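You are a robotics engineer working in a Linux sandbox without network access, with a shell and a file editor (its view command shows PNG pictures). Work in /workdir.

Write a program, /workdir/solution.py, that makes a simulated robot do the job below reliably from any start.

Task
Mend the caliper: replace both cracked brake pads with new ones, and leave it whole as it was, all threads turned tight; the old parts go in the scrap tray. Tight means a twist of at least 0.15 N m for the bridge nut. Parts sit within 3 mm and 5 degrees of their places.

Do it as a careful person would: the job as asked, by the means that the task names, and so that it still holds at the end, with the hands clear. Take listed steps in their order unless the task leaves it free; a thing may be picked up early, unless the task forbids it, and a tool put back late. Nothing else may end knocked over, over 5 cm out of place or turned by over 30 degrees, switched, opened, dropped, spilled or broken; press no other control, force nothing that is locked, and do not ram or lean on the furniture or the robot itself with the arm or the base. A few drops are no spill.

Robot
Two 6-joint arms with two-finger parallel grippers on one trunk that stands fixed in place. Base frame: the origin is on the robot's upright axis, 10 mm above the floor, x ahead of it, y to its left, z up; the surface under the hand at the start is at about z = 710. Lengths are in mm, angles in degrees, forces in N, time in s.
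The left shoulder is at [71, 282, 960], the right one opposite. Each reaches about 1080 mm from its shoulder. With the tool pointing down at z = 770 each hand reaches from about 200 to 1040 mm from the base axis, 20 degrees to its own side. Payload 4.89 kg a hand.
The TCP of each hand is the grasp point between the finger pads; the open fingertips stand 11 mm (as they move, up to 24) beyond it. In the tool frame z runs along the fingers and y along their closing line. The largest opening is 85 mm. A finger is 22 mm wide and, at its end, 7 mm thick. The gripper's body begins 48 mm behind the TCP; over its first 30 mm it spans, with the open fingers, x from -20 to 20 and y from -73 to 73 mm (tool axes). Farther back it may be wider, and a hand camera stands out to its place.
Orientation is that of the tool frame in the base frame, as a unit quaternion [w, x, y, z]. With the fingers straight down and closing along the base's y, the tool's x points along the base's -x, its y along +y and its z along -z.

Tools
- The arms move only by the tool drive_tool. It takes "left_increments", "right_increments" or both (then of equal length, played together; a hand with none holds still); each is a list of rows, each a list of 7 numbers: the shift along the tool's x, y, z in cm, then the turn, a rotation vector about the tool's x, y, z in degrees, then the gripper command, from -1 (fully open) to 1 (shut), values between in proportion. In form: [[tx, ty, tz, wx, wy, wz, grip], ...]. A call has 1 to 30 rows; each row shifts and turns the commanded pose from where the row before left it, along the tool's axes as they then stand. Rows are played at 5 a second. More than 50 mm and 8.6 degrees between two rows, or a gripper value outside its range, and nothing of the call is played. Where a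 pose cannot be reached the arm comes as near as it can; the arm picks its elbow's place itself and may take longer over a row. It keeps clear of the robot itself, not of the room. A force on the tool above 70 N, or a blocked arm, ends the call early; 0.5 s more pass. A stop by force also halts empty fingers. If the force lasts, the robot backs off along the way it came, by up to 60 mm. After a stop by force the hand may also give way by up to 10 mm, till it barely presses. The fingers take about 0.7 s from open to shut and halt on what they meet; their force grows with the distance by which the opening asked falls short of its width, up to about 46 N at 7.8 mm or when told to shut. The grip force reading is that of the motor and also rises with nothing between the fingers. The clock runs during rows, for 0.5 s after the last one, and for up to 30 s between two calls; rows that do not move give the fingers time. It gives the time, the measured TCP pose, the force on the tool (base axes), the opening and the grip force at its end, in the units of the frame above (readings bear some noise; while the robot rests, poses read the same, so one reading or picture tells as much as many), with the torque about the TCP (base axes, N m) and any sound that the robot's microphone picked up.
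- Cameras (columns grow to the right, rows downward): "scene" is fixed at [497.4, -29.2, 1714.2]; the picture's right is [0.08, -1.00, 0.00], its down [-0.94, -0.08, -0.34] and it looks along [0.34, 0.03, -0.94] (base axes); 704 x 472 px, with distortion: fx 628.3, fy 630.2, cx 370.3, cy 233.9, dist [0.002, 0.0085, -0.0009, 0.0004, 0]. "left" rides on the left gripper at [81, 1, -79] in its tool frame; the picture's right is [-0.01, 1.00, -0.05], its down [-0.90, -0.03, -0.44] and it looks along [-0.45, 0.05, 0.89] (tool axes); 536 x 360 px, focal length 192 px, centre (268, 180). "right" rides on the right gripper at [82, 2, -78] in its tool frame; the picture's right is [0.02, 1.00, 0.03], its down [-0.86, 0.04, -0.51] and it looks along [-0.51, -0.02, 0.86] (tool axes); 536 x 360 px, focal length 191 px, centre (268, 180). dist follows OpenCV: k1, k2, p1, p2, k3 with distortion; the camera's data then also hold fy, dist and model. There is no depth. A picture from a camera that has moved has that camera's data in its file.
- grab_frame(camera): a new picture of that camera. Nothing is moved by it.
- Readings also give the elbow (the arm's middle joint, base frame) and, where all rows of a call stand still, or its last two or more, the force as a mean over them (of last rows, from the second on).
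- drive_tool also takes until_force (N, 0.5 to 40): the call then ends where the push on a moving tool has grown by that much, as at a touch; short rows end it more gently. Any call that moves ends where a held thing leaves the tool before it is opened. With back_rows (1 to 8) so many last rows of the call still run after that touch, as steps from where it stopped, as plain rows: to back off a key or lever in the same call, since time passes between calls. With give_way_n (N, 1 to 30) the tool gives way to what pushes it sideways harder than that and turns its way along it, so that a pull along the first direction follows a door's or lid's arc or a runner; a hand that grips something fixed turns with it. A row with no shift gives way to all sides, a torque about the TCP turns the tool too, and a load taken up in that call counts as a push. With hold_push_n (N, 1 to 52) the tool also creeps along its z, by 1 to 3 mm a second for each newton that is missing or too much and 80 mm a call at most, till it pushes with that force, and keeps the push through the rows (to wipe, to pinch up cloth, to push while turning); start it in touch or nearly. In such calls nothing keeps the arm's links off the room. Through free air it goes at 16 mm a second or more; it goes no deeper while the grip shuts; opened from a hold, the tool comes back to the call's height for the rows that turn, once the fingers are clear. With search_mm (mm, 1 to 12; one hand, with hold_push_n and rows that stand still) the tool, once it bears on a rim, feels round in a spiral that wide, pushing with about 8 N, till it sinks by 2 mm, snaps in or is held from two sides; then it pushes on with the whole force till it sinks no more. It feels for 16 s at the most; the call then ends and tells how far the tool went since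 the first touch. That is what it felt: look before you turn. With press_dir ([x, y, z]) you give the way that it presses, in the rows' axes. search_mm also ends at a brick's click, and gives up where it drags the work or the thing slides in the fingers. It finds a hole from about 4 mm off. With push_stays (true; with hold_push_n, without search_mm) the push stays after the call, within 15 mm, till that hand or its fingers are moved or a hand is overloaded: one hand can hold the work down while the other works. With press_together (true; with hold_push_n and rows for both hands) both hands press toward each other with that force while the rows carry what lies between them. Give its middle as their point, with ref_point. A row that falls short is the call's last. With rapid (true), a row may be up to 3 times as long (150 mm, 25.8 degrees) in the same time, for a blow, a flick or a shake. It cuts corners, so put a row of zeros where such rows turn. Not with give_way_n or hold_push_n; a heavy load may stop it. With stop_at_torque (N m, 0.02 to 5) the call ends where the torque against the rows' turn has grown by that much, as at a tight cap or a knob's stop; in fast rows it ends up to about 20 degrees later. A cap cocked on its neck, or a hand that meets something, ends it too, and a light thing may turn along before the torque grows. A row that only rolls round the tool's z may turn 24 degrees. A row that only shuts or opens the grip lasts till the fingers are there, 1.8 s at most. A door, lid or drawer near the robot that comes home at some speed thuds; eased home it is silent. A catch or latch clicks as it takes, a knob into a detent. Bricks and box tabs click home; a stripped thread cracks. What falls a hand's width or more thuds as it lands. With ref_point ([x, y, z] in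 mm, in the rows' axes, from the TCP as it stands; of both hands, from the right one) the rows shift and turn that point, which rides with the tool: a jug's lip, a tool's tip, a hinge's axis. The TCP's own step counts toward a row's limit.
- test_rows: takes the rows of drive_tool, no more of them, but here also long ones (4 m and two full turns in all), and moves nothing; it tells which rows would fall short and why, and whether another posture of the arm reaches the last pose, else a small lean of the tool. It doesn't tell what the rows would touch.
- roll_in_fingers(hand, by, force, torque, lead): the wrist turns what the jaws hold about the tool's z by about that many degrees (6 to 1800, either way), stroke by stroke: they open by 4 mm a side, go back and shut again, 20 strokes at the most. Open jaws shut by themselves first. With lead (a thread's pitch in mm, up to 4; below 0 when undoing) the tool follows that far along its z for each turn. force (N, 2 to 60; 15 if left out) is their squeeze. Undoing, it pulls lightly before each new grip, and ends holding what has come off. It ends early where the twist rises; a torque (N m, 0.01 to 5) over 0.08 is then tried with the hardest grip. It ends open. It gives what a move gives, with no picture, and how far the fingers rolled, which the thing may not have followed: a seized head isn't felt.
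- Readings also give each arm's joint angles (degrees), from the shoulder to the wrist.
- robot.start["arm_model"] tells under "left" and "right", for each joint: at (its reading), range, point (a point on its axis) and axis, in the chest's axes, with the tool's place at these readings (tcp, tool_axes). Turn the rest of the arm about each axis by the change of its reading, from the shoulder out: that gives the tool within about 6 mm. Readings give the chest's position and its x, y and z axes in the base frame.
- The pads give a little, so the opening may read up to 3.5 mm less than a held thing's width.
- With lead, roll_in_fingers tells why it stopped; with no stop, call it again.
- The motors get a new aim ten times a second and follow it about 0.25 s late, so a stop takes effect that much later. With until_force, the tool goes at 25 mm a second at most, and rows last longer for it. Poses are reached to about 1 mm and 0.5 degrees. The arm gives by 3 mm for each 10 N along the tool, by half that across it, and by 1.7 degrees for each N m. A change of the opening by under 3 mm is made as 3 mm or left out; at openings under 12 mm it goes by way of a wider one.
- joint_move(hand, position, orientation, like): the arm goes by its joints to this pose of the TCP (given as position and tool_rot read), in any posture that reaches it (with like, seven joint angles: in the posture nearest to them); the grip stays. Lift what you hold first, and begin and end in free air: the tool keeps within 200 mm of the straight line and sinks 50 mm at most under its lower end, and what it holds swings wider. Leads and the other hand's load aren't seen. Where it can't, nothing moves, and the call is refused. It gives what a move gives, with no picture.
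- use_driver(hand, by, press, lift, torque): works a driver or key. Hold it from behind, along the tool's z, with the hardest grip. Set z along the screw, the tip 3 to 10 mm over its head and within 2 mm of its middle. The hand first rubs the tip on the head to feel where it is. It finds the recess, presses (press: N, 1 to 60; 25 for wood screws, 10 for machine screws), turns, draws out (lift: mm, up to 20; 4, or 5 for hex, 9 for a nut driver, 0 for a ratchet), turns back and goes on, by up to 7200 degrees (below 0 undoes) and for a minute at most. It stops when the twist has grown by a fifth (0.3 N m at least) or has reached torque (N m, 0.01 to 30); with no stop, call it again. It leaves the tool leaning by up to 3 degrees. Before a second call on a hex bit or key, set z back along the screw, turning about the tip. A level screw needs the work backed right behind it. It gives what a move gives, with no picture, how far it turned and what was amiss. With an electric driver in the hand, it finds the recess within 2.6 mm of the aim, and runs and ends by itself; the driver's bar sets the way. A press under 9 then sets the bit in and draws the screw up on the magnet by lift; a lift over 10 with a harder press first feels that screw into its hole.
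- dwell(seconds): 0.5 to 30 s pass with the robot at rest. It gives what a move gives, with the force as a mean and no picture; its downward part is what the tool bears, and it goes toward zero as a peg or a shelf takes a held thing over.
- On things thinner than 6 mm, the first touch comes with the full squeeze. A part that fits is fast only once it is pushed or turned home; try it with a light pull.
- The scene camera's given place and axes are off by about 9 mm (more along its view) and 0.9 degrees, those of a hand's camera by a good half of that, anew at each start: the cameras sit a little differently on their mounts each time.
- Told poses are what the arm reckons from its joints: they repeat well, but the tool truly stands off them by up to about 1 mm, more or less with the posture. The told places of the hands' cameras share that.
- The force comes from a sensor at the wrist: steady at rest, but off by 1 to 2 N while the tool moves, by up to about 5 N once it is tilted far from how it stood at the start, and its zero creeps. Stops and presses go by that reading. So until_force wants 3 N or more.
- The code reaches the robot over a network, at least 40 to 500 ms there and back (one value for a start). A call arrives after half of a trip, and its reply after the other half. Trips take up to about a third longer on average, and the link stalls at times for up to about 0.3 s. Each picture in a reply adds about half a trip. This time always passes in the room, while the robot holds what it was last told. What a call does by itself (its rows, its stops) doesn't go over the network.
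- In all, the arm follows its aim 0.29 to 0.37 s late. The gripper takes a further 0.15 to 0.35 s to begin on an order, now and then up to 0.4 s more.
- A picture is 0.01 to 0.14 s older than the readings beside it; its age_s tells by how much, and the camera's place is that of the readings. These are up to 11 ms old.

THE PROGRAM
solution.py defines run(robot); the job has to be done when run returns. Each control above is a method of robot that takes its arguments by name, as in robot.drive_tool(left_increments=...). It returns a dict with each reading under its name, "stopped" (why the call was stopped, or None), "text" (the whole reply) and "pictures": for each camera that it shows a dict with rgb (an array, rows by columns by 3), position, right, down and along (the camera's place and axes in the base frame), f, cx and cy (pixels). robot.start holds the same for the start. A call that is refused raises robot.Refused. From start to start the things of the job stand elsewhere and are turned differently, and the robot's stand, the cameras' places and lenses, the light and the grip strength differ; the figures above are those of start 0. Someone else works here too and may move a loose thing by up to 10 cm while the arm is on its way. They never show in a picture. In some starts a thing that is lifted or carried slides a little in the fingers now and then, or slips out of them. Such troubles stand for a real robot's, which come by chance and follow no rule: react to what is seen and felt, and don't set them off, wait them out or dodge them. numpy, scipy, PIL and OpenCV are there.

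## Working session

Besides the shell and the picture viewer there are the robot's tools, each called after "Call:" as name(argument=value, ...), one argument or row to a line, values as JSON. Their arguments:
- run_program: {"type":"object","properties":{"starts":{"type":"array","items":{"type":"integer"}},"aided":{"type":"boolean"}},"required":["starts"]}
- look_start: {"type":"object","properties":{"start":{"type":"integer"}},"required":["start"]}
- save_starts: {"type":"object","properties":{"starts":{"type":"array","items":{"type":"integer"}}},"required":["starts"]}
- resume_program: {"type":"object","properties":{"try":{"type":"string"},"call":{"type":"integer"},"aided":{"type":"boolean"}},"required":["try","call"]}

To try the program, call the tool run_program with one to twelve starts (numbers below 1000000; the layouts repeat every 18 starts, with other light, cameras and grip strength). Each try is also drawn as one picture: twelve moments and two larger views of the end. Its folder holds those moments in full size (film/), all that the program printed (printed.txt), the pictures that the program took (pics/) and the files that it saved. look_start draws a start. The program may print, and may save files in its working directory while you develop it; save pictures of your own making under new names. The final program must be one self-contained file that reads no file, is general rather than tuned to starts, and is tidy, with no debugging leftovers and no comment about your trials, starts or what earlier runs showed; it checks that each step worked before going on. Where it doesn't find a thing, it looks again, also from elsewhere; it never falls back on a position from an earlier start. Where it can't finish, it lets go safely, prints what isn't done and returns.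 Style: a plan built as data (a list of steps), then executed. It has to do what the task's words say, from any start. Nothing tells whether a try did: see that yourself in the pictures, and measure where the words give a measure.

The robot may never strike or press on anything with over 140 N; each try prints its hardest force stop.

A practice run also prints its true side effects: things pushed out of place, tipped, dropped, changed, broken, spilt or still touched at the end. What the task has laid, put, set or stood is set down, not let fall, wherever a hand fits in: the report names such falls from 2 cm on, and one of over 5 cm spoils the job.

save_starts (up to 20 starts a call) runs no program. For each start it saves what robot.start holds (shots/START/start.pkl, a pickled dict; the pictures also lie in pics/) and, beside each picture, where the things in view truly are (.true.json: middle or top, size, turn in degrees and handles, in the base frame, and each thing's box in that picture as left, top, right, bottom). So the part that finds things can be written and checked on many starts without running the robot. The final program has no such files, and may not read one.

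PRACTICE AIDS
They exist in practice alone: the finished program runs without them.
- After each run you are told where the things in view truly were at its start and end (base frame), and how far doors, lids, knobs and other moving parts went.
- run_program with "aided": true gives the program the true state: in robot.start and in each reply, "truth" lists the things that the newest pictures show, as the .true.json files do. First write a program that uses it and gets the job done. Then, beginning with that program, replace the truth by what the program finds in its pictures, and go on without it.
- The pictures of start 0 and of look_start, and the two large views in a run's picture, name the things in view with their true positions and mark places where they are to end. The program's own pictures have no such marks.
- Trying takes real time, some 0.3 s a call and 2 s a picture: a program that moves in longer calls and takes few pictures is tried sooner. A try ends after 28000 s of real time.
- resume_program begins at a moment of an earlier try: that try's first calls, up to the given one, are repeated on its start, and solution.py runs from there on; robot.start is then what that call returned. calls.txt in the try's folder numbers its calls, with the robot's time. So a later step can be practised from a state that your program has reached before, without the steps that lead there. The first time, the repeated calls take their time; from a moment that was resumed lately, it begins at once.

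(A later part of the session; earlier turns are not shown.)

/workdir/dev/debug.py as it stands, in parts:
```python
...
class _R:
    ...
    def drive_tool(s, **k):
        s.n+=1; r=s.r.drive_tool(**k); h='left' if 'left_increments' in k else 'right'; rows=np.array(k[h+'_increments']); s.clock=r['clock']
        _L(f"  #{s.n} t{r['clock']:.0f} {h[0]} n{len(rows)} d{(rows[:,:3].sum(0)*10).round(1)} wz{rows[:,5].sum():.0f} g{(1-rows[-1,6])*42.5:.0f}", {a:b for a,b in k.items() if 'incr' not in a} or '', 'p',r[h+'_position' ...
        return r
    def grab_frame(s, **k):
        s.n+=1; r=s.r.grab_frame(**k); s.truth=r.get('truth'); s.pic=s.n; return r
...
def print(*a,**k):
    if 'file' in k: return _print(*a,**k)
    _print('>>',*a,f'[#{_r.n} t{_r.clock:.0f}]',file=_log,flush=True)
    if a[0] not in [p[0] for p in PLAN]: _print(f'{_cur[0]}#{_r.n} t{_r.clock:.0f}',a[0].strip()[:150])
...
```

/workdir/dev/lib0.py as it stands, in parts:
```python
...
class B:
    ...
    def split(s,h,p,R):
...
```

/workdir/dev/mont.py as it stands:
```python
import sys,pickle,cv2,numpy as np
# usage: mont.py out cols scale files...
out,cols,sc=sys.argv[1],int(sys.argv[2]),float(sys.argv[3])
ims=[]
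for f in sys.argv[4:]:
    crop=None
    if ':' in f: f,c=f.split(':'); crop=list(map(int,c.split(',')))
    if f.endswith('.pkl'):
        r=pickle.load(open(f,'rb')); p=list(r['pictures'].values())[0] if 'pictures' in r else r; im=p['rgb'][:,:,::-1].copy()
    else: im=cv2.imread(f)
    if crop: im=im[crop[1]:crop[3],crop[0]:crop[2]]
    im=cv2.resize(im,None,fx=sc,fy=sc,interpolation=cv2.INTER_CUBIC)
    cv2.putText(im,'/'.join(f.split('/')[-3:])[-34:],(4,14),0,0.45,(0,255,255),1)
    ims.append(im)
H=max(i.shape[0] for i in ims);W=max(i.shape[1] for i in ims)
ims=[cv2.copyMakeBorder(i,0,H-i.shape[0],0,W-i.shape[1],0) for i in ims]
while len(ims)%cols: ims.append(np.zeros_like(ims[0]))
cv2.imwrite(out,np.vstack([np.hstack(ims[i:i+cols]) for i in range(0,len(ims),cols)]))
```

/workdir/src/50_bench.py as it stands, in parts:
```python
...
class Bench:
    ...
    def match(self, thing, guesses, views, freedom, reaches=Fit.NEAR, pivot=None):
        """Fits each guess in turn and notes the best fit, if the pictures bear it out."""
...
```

View /workdir/runs/017_start28/film.png

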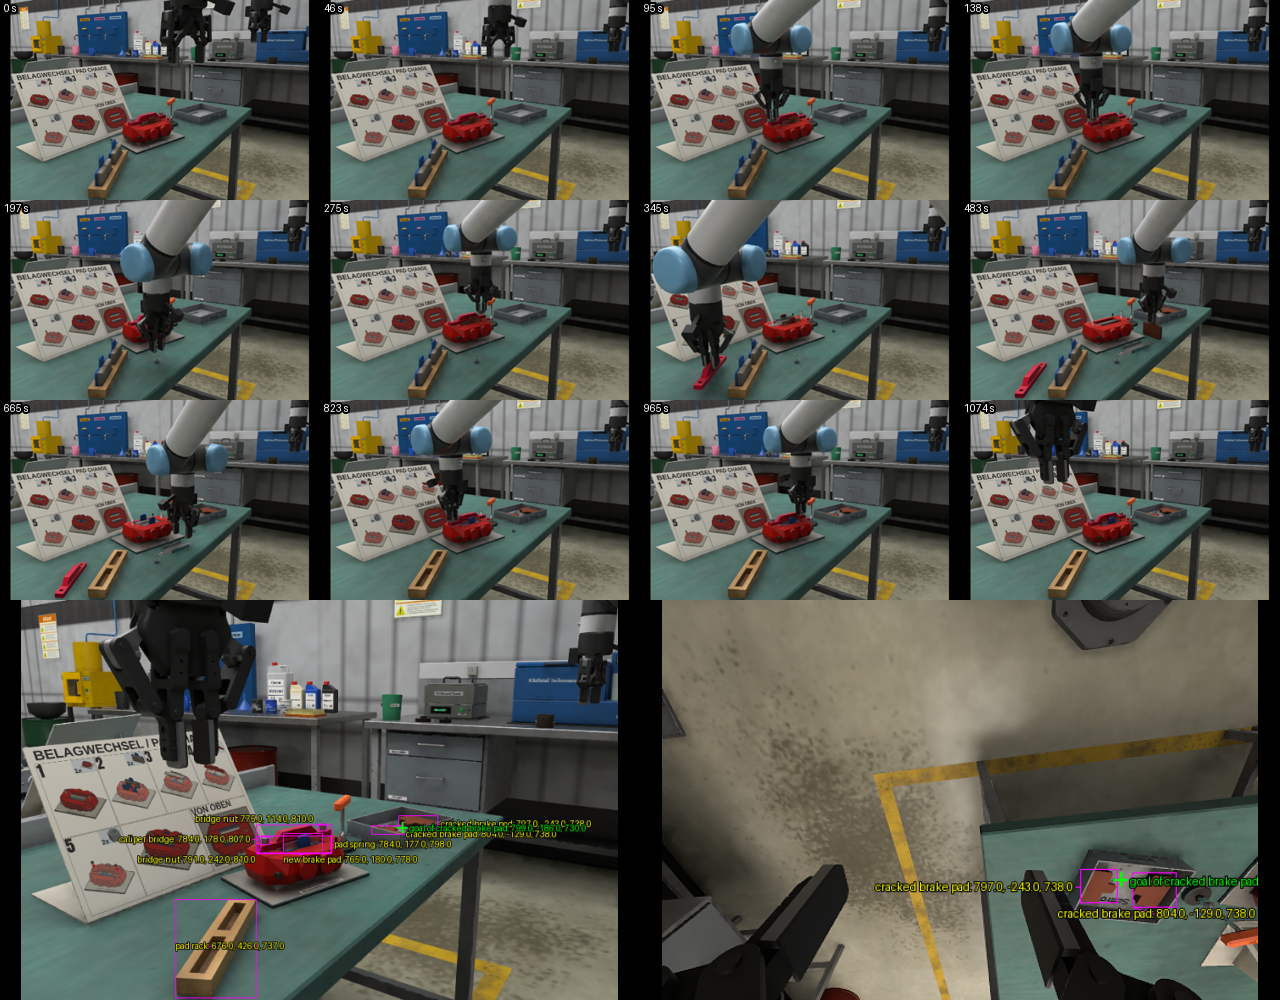

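```bash
cd /workdir && cat > dev/lg.sh <<'EOF'
#!/bin/bash
# lg.sh 017/28 from to : log lines between call numbers
d=runs/${1/\//_start}
awk -v a=$2 -v b=$3 '{ if (match($0,/^  #[0-9]+/)) n=substr($0,4,RLENGTH-3)+0; if (n>=a && n<=b) print }' /workdir/$d/log.txt | sed "s/  */ /g; s/\[ /[/g; s/ \]/]/g; s/, /,/g; s/'until_force': /uf/; s/'stop_at_torque': /st/; s/-0\. /0 /g; s/\. / /g; s/\.\]/]/g; s/d\[0 0 -\?0\] //; s/ wz-\?0 / /; s/ 0\.[0-9]s$//" | cut -c1-${4:-170}
EOF
chmod +x dev/lg.sh; dev/lg.sh 017/28 381 417 | grep -v ' m'; echo; dev/lg.sh 017/28 258 282 | grep -v 'caliper v'
```

```text
 #381 t820 l n30 d[0 0 1] wz290 g0 {st0.15} p [791.5,241.8,833.4] F [-2.5,2.4,0.9] Mz 0.03 w 12.5 68.6 
 #382 t822 l n1 wz10 g0 {st0.15} p [791.5,241.8,833.4] F [-0.3,-0.3,0.6] Mz 0.02 w 12.5 68.7 
 #383 t823 l n3 g20 p [791.6,241.8,833.4] F [-0.3,-0.3,0.6] Mz 0.01 w 20.3 0.0 
 #384 t827 l n16 d[0 0 -2] wz-300 g20 p [791.4,242.0,835.6] F [-0.1,-0.3,0.4] Mz 0.0 w 20.3 0.0 
 #385 t829 l n3 g0 p [791.3,241.9,835.7] F [-0.4,-0.5,0.3] Mz -0.01 w 12.5 69.1 
 #386 t830 l n1 d[0 0 1] g0 p [791.3,241.9,835.7] F [-0.2,-0.4,2.7] Mz 0.0 w 12.5 68.9 
 #387 t837 l n30 d[0 0 1] wz290 g0 {st0.15} p [791.5,242.0,834.8] F [-1.1,-0.3,0.4] Mz 0.01 w 12.5 68.8 
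 #388 t838 l n1 wz10 g0 {st0.15} p [791.5,242.0,834.8] F [-0.6,0.7,0.6] Mz 0.01 w 12.5 68.8 
 #389 t840 l n3 g20 p [791.5,242.0,834.8] F [-0.3,0.2,0.4] Mz 0.01 w 20.0 0.0 
 #390 t844 l n16 d[0 0 -2] wz-300 g20 p [791.5,242.1,836.3] F [-1.0,-0.4,0.5] Mz 0.0 w 20.0 0.1 
 #391 t846 l n3 g0 p [791.3,241.9,836.3] F [-1.8,-1.4,0.3] Mz 0.01 w 12.5 68.4 
 #392 t846 l n1 d[0 0 1] g0 p [791.3,241.9,836.3] F [-1.4,-0.8,2.8] Mz 0.0 w 12.5 68.4 
 #393 t853 l n30 d[0 0 1] wz290 g0 {st0.15} p [791.7,242.1,835.3] F [-0.9,0.5,0.7] Mz 0.0 w 12.5 68.4 
 #394 t854 l n1 wz10 g0 {st0.15} p [791.7,242.1,835.2] F [-0.5,-0.2,-0.1] Mz 0.02 w 12.5 68.6 
 #395 t856 l n3 g20 p [791.7,242.1,835.3] F [-0.4,-0.2,0.1] Mz 0.01 w 20.0 0.0 
 #396 t860 l n16 d[0 0 -2] wz-300 g20 p [791.9,242.1,837.2] F [-0.5,0.1,0.1] Mz 0.01 w 20.0 0.1 
>> the fingers have lost the left nut [#397 t863]
 #398 t864 l n3 g8 p [791.6,242.2,841.5] F [-0.9,-0.1,0.9] Mz 0.01 w 8.0 0.1 
 #399 t866 l n5 d[0 0 -36.6] g8 p [791.6,241.9,878.0] F [-0.5,0.5,0.2] Mz -0.02 w 8.0 0.2 
 #400 t870 l n13 d[-40.4 -29.3 0] wz60 g20 p [807.6,291.7,878.4] F [-0.9,-0.4,0.7] Mz -0.01 w 20.0 0.1 
 #402 t872 l n8 d[51.7 2.1 13.9] wz1 g20 p [791.6,242.5,864.4] F [-0.4,-0.4,0.4] Mz 0.0 w 20.0 0.1 
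 #404 t874 l n4 d[0.1 -0.2 10.4] wz-1 g20 p [791.5,242.6,854.2] F [-0.8,0.4,0.5] Mz 0.03 w 20.0 0.0 
 #405 t877 l n11 d[0 0 22] g20 {uf5} p [791.7,242.3,832.2] F [-0.1,0.0,0.3] Mz 0.01 w 20.0 0.1 
 #406 t879 l n3 g0 p [791.7,242.3,832.2] F [-0.1,-0.2,0.5] Mz 0.0 w 12.5 69.0 
 #407 t881 l n3 g20 p [791.7,242.3,832.3] F [-0.4,0.1,0.2] Mz 0.01 w 19.2 0.0 
 #408 t883 l n6 d[0 0 -4] wz-60 g20 p [791.8,242.5,836.0] F [-0.2,0.4,0.8] Mz 0.01 w 19.2 0.0 
 #409 t885 l n3 g0 p [791.4,242.2,836.0] F [-2.1,-0.7,0.8] Mz -0.01 w 12.5 68.7 
 #410 t886 l n1 d[0 0 1] g0 p [791.4,242.2,836.0] F [-1.0,0.4,2.8] Mz -0.02 w 12.5 69.3 
 #411 t889 l n30 d[0 0 1] wz300 g0 {st0.15} p [791.6,242.1,835.7] F [-1.0,0.8,0.6] Mz -0.16 w 12.5 68.7 stopped in row 11 (left hand): the torque grew by the amount asked
 #412 t890 l n3 g20 p [791.6,242.1,835.7] F [-1.6,0.5,0.4] Mz -0.02 w 20.0 0.1 
 #413 t892 l n6 d[0 0 -1.3] wz-60 g20 p [791.9,241.9,836.7] F [-0.2,-0.2,0.0] Mz 0.0 w 20.0 0.1 
 #414 t894 l n3 g0 p [791.7,241.8,836.9] F [0.1,-1.0,-0.2] Mz 0.01 w 12.5 68.4 
 #415 t895 l n1 wz10 g0 p [791.7,241.9,836.9] F [-1.6,-0.5,0.2] Mz 0.31 w 12.5 68.4 
 #416 t897 l n3 g20 p [791.7,241.8,836.9] F [-1.2,-0.4,0.3] Mz 0.01 w 20.0 0.1 
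 #417 t899 l n5 d[0 0 -35] g20 p [791.6,241.9,872.5] F [0.1,0.2,0.6] Mz -0.03 w 20.0 0.0 
>> put on the right nut [#418 t899]

 #258 t559 l n11 d[-0.8 -0.2 22] g18 {uf5} p [712.4,385.0,810.8] F [-0.4,0.9,0.6] Mz 0.03 w 17.9 0.1 
 #259 t561 l n3 g0 p [712.3,385.0,810.8] F [-0.4,0.8,0.6] Mz 0.04 w 4.8 66.9 
 #260 t563 l n6 d[0.8 0.2 -24] g0 {uf30} p [712.8,384.6,834.4] F [-0.1,0.4,-3.4] Mz 0.0 w 4.8 66.7 
 #261 t564 l n1 d[0 0 0.9] g0 p [712.9,384.7,833.6] F [-0.1,0.2,-3.0] Mz 0.0 w 4.8 66.1 
 #262 t568 l n17 d[-220.6 29.2 -60.2] wz43 g0 p [809.2,174.0,888.2] F [0.5,0.8,-2.4] Mz 0.03 w 4.8 66.6 
 m54 HELD far new pad v[263] ok [0.84] [0.9 0 -1.2 -0.1 -0.8 -0.3] err [0.7 0.6 0.3] yaw -0.6 tilt 0.8/2
 #264 t570 l n3 d[0.5 -0.9 5.4] g0 p [808.5,174.7,883.2] F [-0.1,0.1,-3.1] Mz 0.03 w 4.8 66.5 
 #265 t576 l n30 d[-0.9 -0.1 60] g0 {uf4} p [808.3,174.9,829.0] F [-0.3,-1.2,-2.1] Mz 0.03 w 4.8 66.3 stopped in row 29 (left hand): the force on the tool changed by as m
 #266 t577 l n2 g0 p [808.9,175.0,830.1] F [-0.8,-1.9,-2.7] Mz 0.04 w 4.8 66.8 
 #267 t581 l n15 d[0.8 0.1 -56.7] g0 {uf30} p [809.1,175.9,887.0] F [-0.3,0.4,-2.9] Mz -0.01 w 4.8 66.5 
 m56 HELD far new pad v[268] ok [0.95] [0.2 0 -0.3 0.1 -0.1 -0.3] err [0.6 0.1 -0.1] yaw -0.4 tilt 0.2/2
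 #269 t583 l n3 d[-1.5 -0.4 3.9] g0 p [808.4,175.1,882.7] F [-0.4,0.4,-2.8] Mz 0.01 w 4.8 66.6 
 #270 t589 l n30 d[-1 0 60] g0 {uf4} p [808.1,175.0,835.6] F [-0.9,-1.6,-2.9] Mz 0.01 w 4.8 66.4 stopped in row 26 (left hand): the force on the tool changed by as much a
 #271 t590 l n2 g0 p [808.1,175.0,835.8] F [-0.9,-1.4,-2.6] Mz 0.02 w 4.8 66.0 
 #272 t593 l n13 d[0.8 0 -51.3] g0 {uf30} p [808.2,176.3,887.2] F [0.2,0.1,-3.5] Mz 0.0 w 4.8 66.2 
 m58 HELD far new pad v[273] ok [0.93] [0.1 0.1 -0.1 0.1 -0.1 0] err [0 0.3 -0.1] yaw -0.4 tilt 0.4/1
 #274 t595 l n3 d[-0.7 0.3 4] g0 p [808.5,175.6,882.4] F [0.0,0.2,-2.6] Mz 0.02 w 4.8 66.2 
 #275 t599 l n30 d[-1 0.1 60] g0 {uf4} p [808.6,175.3,848.5] F [-0.3,-1.2,-3.2] Mz 0.02 w 4.8 66.3 stopped in row 20 (left hand): the force on the tool changed by as much
 #276 t601 l n2 g0 p [808.1,175.5,848.9] F [0.5,-2.3,-2.7] Mz -0.01 w 4.8 66.4 
 #277 t603 l n10 d[0.7 -0.1 -38.4] g0 {uf30} p [808.5,176.5,886.5] F [0.0,0.9,-3.8] Mz -0.02 w 4.8 66.4 
 m60 HELD far new pad v[278] ok [0.87] [-0.1 0 0.2 -0.1 0.2 -0.2] err [0.9 0 0.5] yaw -1.0 tilt 0.5/1
 #279 t605 l n3 d[-2.9 0.1 3.5] g0 p [808.4,173.7,883.4] F [-0.5,1.3,-2.7] Mz 0.0 w 4.8 66.2 
 #280 t612 l n30 d[-0.8 0.1 60] g0 {uf4} p [808.6,174.6,823.1] F [-0.1,0.4,-2.8] Mz 0.02 w 4.8 66.4 
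 #281 t613 l n3 d[-0.1 0 6] g0 {uf4} p [808.6,174.6,823.1] F [-0.1,0.1,-2.3] Mz 0.01 w 4.8 66.4 stopped in row 3 (left hand): the force on the tool changed by as much as 
 #282 t614 l n2 g0 p [808.7,174.5,823.1] F [-0.2,0.2,-2.8] Mz 0.01 w 4.8 66.6 
```

```bash
cd /workdir && dev/lg.sh 017/28 112 119; echo; dev/lg.sh 017/0 160 184 150; grep 'old pad' runs/017_start19/log.txt | tail -8 | head -3 | cut -c1-160
```

```text
 #112 t244 l n3 g0 p [776.6,113.8,836.6] F [0.3,-0.6,-0.7] Mz -0.01 w 12.5 68.7 
 #113 t248 l n13 d[0 0 -1] wz-300 g0 p [776.4,113.3,837.6] F [0.6,-2.5,-0.2] Mz 0.01 w 12.5 68.8 
 #114 t250 l n4 d[0 0 -2] g0 p [776.4,113.3,837.6] F [2.0,-2.9,-4.5] Mz 0.01 w 12.5 68.7 
 #115 t251 l n1 d[0 0 2] g0 p [776.4,113.3,837.6] F [1.1,-2.7,-0.9] Mz 0.02 w 12.5 68.9 
 #116 t252 l n3 g20 p [775.7,114.0,837.5] F [-0.4,-0.1,0.1] Mz 0.02 w 20.0 0.2 
 #117 t256 l n16 d[0 0 1] wz300 g20 p [775.8,113.4,836.7] F [-0.4,-0.1,0.4] Mz 0.0 w 20.0 0.1 
 #118 t258 l n3 g0 p [775.8,113.5,836.7] F [-0.4,0.3,0.5] Mz 0.02 w 12.5 68.4 
 #119 t262 l n13 d[0 0 -1] wz-300 g0 p [775.9,113.6,837.4] F [-0.1,-0.7,-1.6] Mz -0.01 w 12.5 68.6 

 #161 t369 l n4 d[0.4 0.4 9.1] g0 p [723.5,272.7,763.2] F [0.3,0.5,-0.9] Mz 0.02 w 13.3 45.9 
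 #162 t372 l n10 d[0 0 20] g0 {uf4} p [724.2,272.3,748.1] F [0.7,0.2,0.7] Mz 0.02 w 13.3 45.4 stopped in row 10 (left hand): the force on the tool cha
 #163 t373 l n2 g0 p [724.2,272.4,748.1] F [0.4,0.5,0.2] Mz 0.01 w 13.3 45.3 
 #164 t375 l n3 g24 p [724.2,272.6,748.5] F [0.3,0.7,0.2] Mz 0.03 w 24.0 0.0 
 #165 t377 l n5 d[0 0 -35] g24 p [723.4,272.6,783.1] F [0.3,0.7,-0.3] Mz 0.0 w 24.0 0.0 
 m24 bridge v[166] ok [0.93] [-0.4 0.8 0.5 0 0 0.1] err [0.8 0.5 1.1] yaw 0.6 tilt 0.0/0
>> take off the spring [#166 t377]
 #167 t385 l n30 d[-60.8 -118.5 -80.6] wz-182 g50 p [821.8,85.5,864.7] F [0.1,0.6,-0.2] Mz 0.02 w 50.0 0.0 
 #168 t386 l n2 g50 p [821.9,85.7,864.7] F [0.1,0.4,-0.2] Mz 0.02 w 50.0 0.0 
 m25 caliper v[169] ok [0.98] [0.2 -0.1 -0.2 0 0 -0] err [0.5 0.4 1.5] yaw 0.6 tilt 0.0/0
 m26 spring v[169] NO [0.37] err [60.5 -128.6 48.9] yaw 46.6 tilt 0.0/90 BAD
 m27 spring v[169] NO [0.6] err [60.5 -128.6 48.9] yaw 46.6 tilt 0.0/90 BAD
 m28 spring v[169] NO [] err [60.5 -128.6 48.9] yaw 46.6 tilt 0.0/90 BAD
 #170 t392 l n19 d[22.2 -52.8 -100.4] wz95 g85 p [848.1,30.2,967.3] F [0.3,0.4,-0.6] Mz -0.01 w 85.2 0.0 
 m29 spring v[171] NO [0.31] err [60.5 -128.6 48.9] yaw 46.6 tilt 0.0/90 BAD
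 m30 spring v[171] NO [0.56] err [60.5 -128.6 48.9] yaw 46.6 tilt 0.0/90 BAD
 m31 spring v[171] NO [0.27,0.28,0.14,0.15] err [60.5 -128.6 48.9] yaw 46.6 tilt 0.0/90 BAD
 #172 t397 l n15 d[-10.7 28.1 1.9] wz-70 g85 p [842.9,61.6,964.8] F [0.1,0.3,-0.5] Mz 0.01 w 85.2 0.1 
 m32 spring v[173] NO [0.25] err [60.5 -128.6 48.9] yaw 46.6 tilt 0.0/90 BAD
 m33 spring v[173] NO [0.51] err [60.5 -128.6 48.9] yaw 46.6 tilt 0.0/90 BAD
 m34 spring v[173] NO [0.29] err [60.5 -128.6 48.9] yaw 46.6 tilt 0.0/90 BAD
 #174 t404 l n24 d[17.6 -53.5 -0.2] wz140 g85 p [824.2,-8.9,964.8] F [0.7,0.6,-0.6] Mz 0.0 w 85.2 0.0 
 m35 spring v[175] NO [0.36] err [60.5 -128.6 48.9] yaw 46.6 tilt 0.0/90 BAD
 m36 spring v[175] NO [0.43] err [60.5 -128.6 48.9] yaw 46.6 tilt 0.0/90 BAD
 m37 spring v[175] NO [0.41,0.34,0.31,0.2] err [60.5 -128.6 48.9] yaw 46.6 tilt 0.0/90 BAD
 #176 t409 l n17 d[345.3 241.3 -73.9] wz-70 g85 p [688.8,419.3,1030.4] F [0.7,0.4,0.1] Mz 0.03 w 85.2 0.2 
 #178 t413 l n13 d[0 -300 -0] g85 p [689.1,118.9,1030.1] F [0.2,0.8,0.0] Mz 0.02 w 85.2 0.0 
 m38 spring v[177,179] NO [0.25,0.35,0.39] err [60.5 -128.6 48.9] yaw 46.6 tilt 0.0/90 BAD
 #180 t419 l n18 d[170 440 0] g85 p [518.7,558.9,1030.4] F [0.4,0.2,0.1] Mz 0.02 w 85.2 0.1 
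 #181 t423 r n11 d[-170 140 0] g85 p [689.6,-421.1,1029.4] F [-0.1,0.2,1.0] Mz 0.0 w 85.2 0.1 
 #183 t426 r n13 d[0 300 -0] g85 p [688.5,-120.4,1031.6] F [0.7,0.4,1.1] Mz -0.03 w 85.2 0.0 
 m39 spring v[182,184] NO [0.33,0.21,0.21] err [60.5 -128.6 48.9] yaw 46.6 tilt 0.0/90 BAD
>> the spring is not found [#184 t426]
  m31 near old pad v[198] ok [0.97] [ 0.1 -0.3 -0.   0.  -0.1  0.2] err [ 0.3 -0.5 -0.3] yaw 0.5 tilt 0.3/0 0.0s
  m32 near old pad v[196, 198] ok [0.98] [-0.   0.2  0.   0.1  0.1 -0.1] err [ 0.1 -0.5 -0.3] yaw 0.3 tilt 0.3/0 0.0s
  m33 HELD near old pad v[205] ok [0.94] [-1.2  0.2 -0.4  0.2  0.9  0.1] err [ 0.  -1.  -1.2] yaw 0.1 tilt 41.8/42 0.0s
```

```bash
cd /workdir && dev/lg.sh 017/0 151 160 150; dev/lg.sh 017/19 205 219 130 | grep ' m'; ls runs/017_start0/film; python dev/rp.py 3 536 017/0:v153,v160,v169,v171 017/19:v205,v219
```

```text
 #152 t352 l n8 d[60 3.1 18.8] wz-1 g24 p [822.6,26.8,847.8] F [0.9,0.7,0.3] Mz 0.02 w 24.0 0.1 
 m21 bridge v[153] ok [0.87] [0.1 0.9 -0.8 0 0 0] err [1.3 0.5 0.4] yaw 0.6 tilt 0.0/0
 m22 bridge v[151,153] ok [0.92] [-0.1 -0.5 0.2 0 0 -0] err [0.8 0.5 0.6] yaw 0.6 tilt 0.0/0
 #154 t354 l n4 d[-0.4 0.2 10.8] g24 p [822.6,26.7,837.0] F [0.6,0.4,0.2] Mz 0.03 w 24.0 0.1 
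 #155 t357 l n11 d[0 0 22] g24 {uf5} p [822.9,26.5,814.9] F [0.4,0.5,-0.1] Mz 0.02 w 24.0 0.1 
 #156 t359 l n3 g0 p [822.9,26.4,814.7] F [0.4,0.5,0.3] Mz 0.0 w 13.3 45.9 
 #157 t362 l n8 d[0 0 -32] g0 {uf30} p [823.0,26.3,846.9] F [0.4,0.2,-1.5] Mz 0.0 w 13.3 46.6 
 #158 t363 l n1 d[0 0 0.2] g0 p [823.1,26.2,846.9] F [0.7,0.3,-1.7] Mz 0.0 w 13.3 45.7 
 #159 t367 l n17 d[253.5 -77.4 74.6] wz1 g0 p [723.0,271.7,772.3] F [0.3,0.6,-0.3] Mz 0.02 w 13.3 46.1 
 m23 HELD bridge v[160] ok [0.9] [0.1 -0.2 0.4 0 0 0.4] err [0.6 0.6 0.5] yaw 0.9 tilt 0.3/0
 m35 tray v[219] ok [0.97] [-0.1 -1.1 0.6 0 0 -0] err [-0.6 0.2 0.9] yaw -0.2 tilt 0.0/0
 m36 near old pad v[219] NO [0.43] err [3.2 12.9 0.3] yaw -0.2 tilt 90.0/90 BAD
00_0s.png
01_28s.png
02_58s.png
03_87s.png
04_112s.png
05_141s.png
06_176s.png
07_228s.png
08_284s.png
09_357s.png
10_442s.png
11_522s.png
```

View /workdir/dev/a.png

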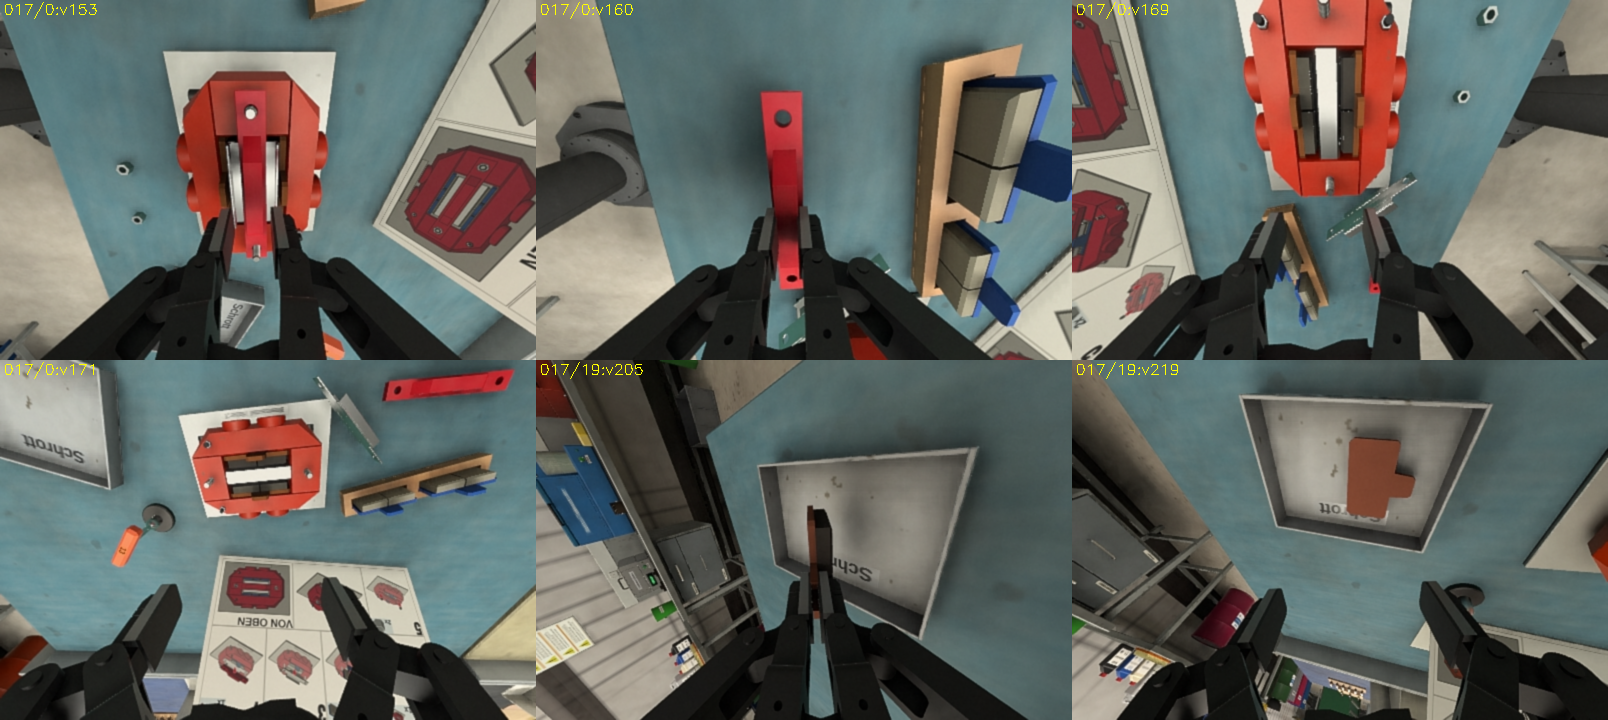

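```bash
cd /workdir && sed -n 155,160p runs/017_start0/calls.txt | cut -c1-250; cat > solution.py <<'EOF'
import numpy as np
def run(robot):
    def look(tag):
        r=robot.grab_frame(camera='left')
        print(tag,[(t['name'][-6:],t['centre'],t['yaw'],t['tilt']) for t in r['truth'] if 'centre' in t and ('spring' in t['name'] or t['name']=='caliper bridge')])
    def go(rows,**k):
        r=robot.drive_tool(left_increments=rows,**k); print('  ',r['left_position'],r['left_ft_force'],[l for l in r['text'].split('\n') if not l.startswith(('left_','right_','chest','clock'))])
    look('0')
    for i in range(2):
        go([[0,0,-.4,0,0,0,1]]*4,until_force=30); look('up')
    go([[0,0,-1,0,0,0,1]]*3); look('up')
    for i in range(3):
        go([[2.5,-.8,0,0,0,0,1]]*3); look('side')
EOF
```

```text
155 357.2 s drive_tool
156 359.2 s drive_tool
157 361.6 s drive_tool
158 362.6 s drive_tool
159 366.9 s drive_tool
160 367.1 s grab_frame
```

Call:
resume_program(
  try="017_start0",
  call=156,
  aided=true,
)

```text
start 0: the program ran to its end; ended at 370 s after 13 calls; force stops 0; side effects: caliper bridge is still touched; picture: runs/018_start0/film.png
truly, at the start (base frame, mm): new brake pad middle [869.0, 220.0, 750.0], turned -74.0 degrees; new brake pad middle [840.0, 320.0, 750.0], turned -74.0 degrees; pad spring middle [823.0, 26.0, 781.0], turned -85.0 degrees; caliper bridge middle [823.0, 26.0, 790.0], turned -85.0 degrees; bridge nut middle [818.0, 89.0, 793.0], turned -85.0 degrees; bridge nut middle [829.0, -37.0, 793.0], turned -85.0 degrees; cracked brake pad middle [842.0, 28.0, 761.0], turned -85.0 degrees; cracked brake pad middle [805.0, 25.0, 761.0], turned 95.0 degrees; scrap tray top [749.0, -273.0, 714.0], turned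 -109.0 degrees; pad rack middle [854.0, 270.0, 721.0], turned -74.0 degrees; scrap tray middle [749.0, -273.0, 727.0], turned -109.0 degrees; socket wrench middle [913.0, -163.0, 770.0], turned -39.0 degrees; brake caliper middle [823.0, 26.0, 756.0], turned -85.0 degrees
truly, at the end (base frame, mm): new brake pad middle [869.0, 220.0, 750.0], turned -74.0 degrees; new brake pad middle [840.0, 320.0, 750.0], turned -74.0 degrees; pad spring middle [824.0, 29.0, 795.0], turned -83.0 degrees; caliper bridge middle [729.0, 243.0, 852.0], turned -85.0 degrees; bridge nut middle [676.0, 7.0, 715.0], turned 96.0 degrees; bridge nut middle [677.0, -63.0, 715.0], turned 36.0 degrees; cracked brake pad middle [842.0, 28.0, 761.0], turned -85.0 degrees; cracked brake pad middle [805.0, 25.0, 761.0], turned 95.0 degrees; scrap tray top [749.0, -273.0, 714.0], turned -109.0 degrees; pad rack middle [854.0, 270.0, 721.0], turned -74.0 degrees; brake caliper middle [823.0, 26.0, 756.0], turned -85.0 degrees; leaflet middle [1108.0, 130.0, 837.0], turned -95.0 degrees
0 [('spring', [823.0, 26.0, 781.0], -85.0, 0), ('bridge', [823.0, 26.0, 790.0], -85.0, 0)]
   [822.8, 26.4, 830.7] [0.9, 0.3, -1.6] ["left joints allow a turn about the tool's z of: [100.0, -240.0]"]
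up [('spring', [823.0, 26.0, 797.0], -85.0, 0), ('bridge', [823.0, 26.0, 806.0], -85.0, 0)]
   [823.1, 26.5, 847.6] [0.1, 0.4, -1.6] ["left joints allow a turn about the tool's z of: [100.0, -240.0]"]
up [('spring', [824.0, 26.0, 814.0], -85.0, 0), ('bridge', [823.0, 26.0, 823.0], -85.0, 0)]
   [823.1, 26.3, 877.3] [0.4, 0.3, -1.8] ["left joints allow a turn about the tool's z of: [100.0, -240.0]"]
up [('spring', [824.0, 26.0, 844.0], -85.0, 0), ('bridge', [823.0, 26.0, 853.0], -85.0, 0)]
   [791.5, 98.6, 877.4] [0.5, 0.4, -0.9] ["left joints allow a turn about the tool's z of: [100.0, -240.0]"]
side [('spring', [824.0, 29.0, 795.0], -83.0, 11), ('bridge', [792.0, 98.0, 853.0], -85.0, 0)]
   [760.2, 170.8, 877.1] [0.1, 0.1, -1.6] ["left joints allow a turn about the tool's z of: [100.0, -250.0]"]
side [('spring', [824.0, 29.0, 795.0], -83.0, 11), ('bridge', [760.0, 170.0, 852.0], -85.0, 0)]
   [729.3, 243.3, 876.9] [0.2, 0.1, -0.8] ["left joints allow a turn about the tool's z of: [90.0, -250.0]"]
side [('spring', [824.0, 29.0, 795.0], -83.0, 11), ('bridge', [729.0, 243.0, 852.0], -85.0, 0)]
```

```bash
cd /workdir && cat > solution.py <<'EOF'
import numpy as np, pickle
def run(robot):
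    n=[0]
    def look(tag):
        r=robot.grab_frame(camera='left'); n[0]+=1; pickle.dump(r,open(f'p{n[0]}.pkl','wb'))
        print(tag,r['clock'],[(t['centre'][2],t['tilt']) for t in r['truth'] if 'centre' in t and ('spring' in t['name'] or t['name']=='caliper bridge')])
    def go(rows,**k):
        r=robot.drive_tool(left_increments=rows,**k)
    go([[0,0,0,0,0,0,.43]]*3); go([[0,0,-.6,0,0,0,.43]]); go([[0,0,0,0,0,0,1]]*3)
    look('0')
    go([[0,0,-.4,0,0,0,1]]*3,until_force=30); look('up')
    for i in range(8):
        robot.dwell(seconds=1); look('wait')
    go([[0,0,-.4,0,0,0,1]]*2,until_force=30); look('up')
EOF
```

```text
(no output)
```

Call:
resume_program(
  try="017_start0",
  call=156,
  aided=true,
)

```text
start 0: the program crashed; ended at 364 s after 4 calls; force stops 0; side effects: caliper bridge is still touched; picture: runs/019_start0/film.png
truly, at the start (base frame, mm): new brake pad middle [869.0, 220.0, 750.0], turned -74.0 degrees; new brake pad middle [840.0, 320.0, 750.0], turned -74.0 degrees; pad spring middle [823.0, 26.0, 781.0], turned -85.0 degrees; caliper bridge middle [823.0, 26.0, 790.0], turned -85.0 degrees; bridge nut middle [818.0, 89.0, 793.0], turned -85.0 degrees; bridge nut middle [829.0, -37.0, 793.0], turned -85.0 degrees; cracked brake pad middle [842.0, 28.0, 761.0], turned -85.0 degrees; cracked brake pad middle [805.0, 25.0, 761.0], turned 95.0 degrees; scrap tray top [749.0, -273.0, 714.0], turned -109.0 degrees; pad rack middle [854.0, 270.0, 721.0], turned -74.0 degrees; scrap tray middle [749.0, -273.0, 727.0], turned -109.0 degrees; socket wrench middle [913.0, -163.0, 770.0], turned -39.0 degrees; brake caliper middle [823.0, 26.0, 756.0], turned -85.0 degrees
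truly, at the end (base frame, mm): pad spring middle [823.0, 26.0, 781.0], turned -85.0 degrees; caliper bridge middle [823.0, 26.0, 790.0], turned -85.0 degrees; bridge nut middle [676.0, 7.0, 715.0], turned 96.0 degrees; bridge nut middle [677.0, -63.0, 715.0], turned 36.0 degrees; cracked brake pad middle [842.0, 28.0, 761.0], turned -85.0 degrees; cracked brake pad middle [805.0, 25.0, 761.0], turned 95.0 degrees; scrap tray top [749.0, -273.0, 714.0], turned -109.0 degrees; brake caliper middle [823.0, 26.0, 756.0], turned -85.0 degrees; socket wrench middle [913.0, -163.0, 770.0], turned -39.0 degrees; wrench stand middle [913.0, -163.0, 722.0], turned -39.0 degrees; pad rack middle [854.0, 270.0, 721.0], turned -74.0 degrees; leaflet middle [1108.0, 130.0, 837.0], turned -95.0 degrees; scrap tray middle [749.0, -273.0, 727.0], turned -109.0 degrees
Traceback (most recent call last):
  File "solution.py", line 10, in run
    look('0')
    ~~~~^^^^^
  File "solution.py", line 6, in look
    print(tag,r['clock'],[(t['centre'][2],t['tilt']) for t in r['truth'] if 'centre' in t and ('spring' in t['name'] or t['name']=='caliper bridge')])
              ~^^^^^^^^^
KeyError: 'clock'
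```

```bash
cd /workdir && sed -i "s/r\['clock'\],//" solution.py
```

```text
(no output)
```

Call:
resume_program(
  try="017_start0",
  call=156,
  aided=true,
)

```text
start 0: the program ran to its end; ended at 384 s after 24 calls; force stops 0; side effects: caliper bridge is still touched; picture: runs/020_start0/film.png
truly, at the start (base frame, mm): new brake pad middle [869.0, 220.0, 750.0], turned -74.0 degrees; new brake pad middle [840.0, 320.0, 750.0], turned -74.0 degrees; pad spring middle [823.0, 26.0, 781.0], turned -85.0 degrees; caliper bridge middle [823.0, 26.0, 790.0], turned -85.0 degrees; bridge nut middle [818.0, 89.0, 793.0], turned -85.0 degrees; bridge nut middle [829.0, -37.0, 793.0], turned -85.0 degrees; cracked brake pad middle [842.0, 28.0, 761.0], turned -85.0 degrees; cracked brake pad middle [805.0, 25.0, 761.0], turned 95.0 degrees; scrap tray top [749.0, -273.0, 714.0], turned -109.0 degrees; pad rack middle [854.0, 270.0, 721.0], turned -74.0 degrees; scrap tray middle [749.0, -273.0, 727.0], turned -109.0 degrees; socket wrench middle [913.0, -163.0, 770.0], turned -39.0 degrees; brake caliper middle [823.0, 26.0, 756.0], turned -85.0 degrees
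truly, at the end (base frame, mm): pad spring middle [823.0, 26.0, 781.0], turned -84.0 degrees; caliper bridge middle [823.0, 26.0, 809.0], turned -85.0 degrees; bridge nut middle [676.0, 7.0, 715.0], turned 96.0 degrees; bridge nut middle [677.0, -63.0, 715.0], turned 36.0 degrees; cracked brake pad middle [842.0, 28.0, 761.0], turned -85.0 degrees; cracked brake pad middle [805.0, 25.0, 761.0], turned 95.0 degrees; scrap tray top [749.0, -273.0, 714.0], turned -109.0 degrees; brake caliper middle [823.0, 26.0, 756.0], turned -85.0 degrees; socket wrench middle [913.0, -163.0, 770.0], turned -39.0 degrees; wrench stand middle [913.0, -163.0, 722.0], turned -39.0 degrees; pad rack middle [854.0, 270.0, 721.0], turned -74.0 degrees; leaflet middle [1108.0, 130.0, 837.0], turned -95.0 degrees; scrap tray middle [749.0, -273.0, 727.0], turned -109.0 degrees
0 [(781.0, 0), (790.0, 0)]
up [(792.0, 0), (801.0, 0)]
wait [(793.0, 0), (802.0, 0)]
wait [(793.0, 0), (802.0, 0)]
wait [(781.0, 0), (802.0, 0)]
wait [(781.0, 0), (802.0, 0)]
wait [(781.0, 0), (802.0, 0)]
wait [(781.0, 0), (802.0, 0)]
wait [(781.0, 0), (802.0, 0)]
wait [(781.0, 0), (802.0, 0)]
up [(781.0, 0), (809.0, 0)]
```

```bash
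cd /workdir && python dev/mont.py dev/a.png 2 2 runs/020_start0/p3.pkl:150,0,390,300 runs/020_start0/p7.pkl:150,0,390,300; cat > solution.py <<'EOF'
import numpy as np, pickle
def run(robot):
    def look(tag):
        r=robot.grab_frame(camera='left')
        print(tag,[(t['centre'][2],t['tilt']) for t in r['truth'] if 'centre' in t and ('spring' in t['name'] or t['name']=='caliper bridge')])
    def go(rows,**k):
        r=robot.drive_tool(left_increments=rows,**k); print(r['clock'],end=' ')
    go([[0,0,-.4,0,0,0,1]]*3,until_force=30); look('up')
    for i in range(2):
        go([[0,0,.4,0,0,0,1]]*3,until_force=4)
        go([[0,0,0,0,0,1,1],[0,0,0,0,0,-2,1],[0,0,0,0,0,1,1]])
        go([[0,0,-.4,0,0,0,1]]*3,until_force=30); look('up')
EOF
```

```text
(no output)
```

Call:
resume_program(
  try="017_start0",
  call=156,
  aided=true,
)

```text
start 0: the program ran to its end; ended at 370 s after 10 calls; force stops 0; side effects: caliper bridge is still touched; picture: runs/021_start0/film.png
truly, at the start (base frame, mm): new brake pad middle [869.0, 220.0, 750.0], turned -74.0 degrees; new brake pad middle [840.0, 320.0, 750.0], turned -74.0 degrees; pad spring middle [823.0, 26.0, 781.0], turned -85.0 degrees; caliper bridge middle [823.0, 26.0, 790.0], turned -85.0 degrees; bridge nut middle [818.0, 89.0, 793.0], turned -85.0 degrees; bridge nut middle [829.0, -37.0, 793.0], turned -85.0 degrees; cracked brake pad middle [842.0, 28.0, 761.0], turned -85.0 degrees; cracked brake pad middle [805.0, 25.0, 761.0], turned 95.0 degrees; scrap tray top [749.0, -273.0, 714.0], turned -109.0 degrees; pad rack middle [854.0, 270.0, 721.0], turned -74.0 degrees; scrap tray middle [749.0, -273.0, 727.0], turned -109.0 degrees; socket wrench middle [913.0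, -163.0, 770.0], turned -39.0 degrees; brake caliper middle [823.0, 26.0, 756.0], turned -85.0 degrees
truly, at the end (base frame, mm): pad spring middle [824.0, 26.0, 781.0], turned -85.0 degrees; caliper bridge middle [823.0, 26.0, 802.0], turned -84.0 degrees; bridge nut middle [676.0, 7.0, 715.0], turned 96.0 degrees; bridge nut middle [677.0, -63.0, 715.0], turned 36.0 degrees; cracked brake pad middle [842.0, 28.0, 761.0], turned -85.0 degrees; cracked brake pad middle [805.0, 25.0, 761.0], turned 95.0 degrees; scrap tray top [749.0, -273.0, 714.0], turned -109.0 degrees; brake caliper middle [823.0, 26.0, 756.0], turned -85.0 degrees; socket wrench middle [913.0, -163.0, 770.0], turned -39.0 degrees; wrench stand middle [913.0, -163.0, 722.0], turned -39.0 degrees; pad rack middle [854.0, 270.0, 721.0], turned -74.0 degrees; leaflet middle [1108.0, 130.0, 837.0], turned -95.0 degrees; scrap tray middle [749.0, -273.0, 727.0], turned -109.0 degrees
360.6 up [(794.0, 0), (803.0, 0)]
362.4 363.8 365.2 up [(781.0, 0), (803.0, 0)]
366.9 368.4 369.8 up [(781.0, 0), (802.0, 0)]
```

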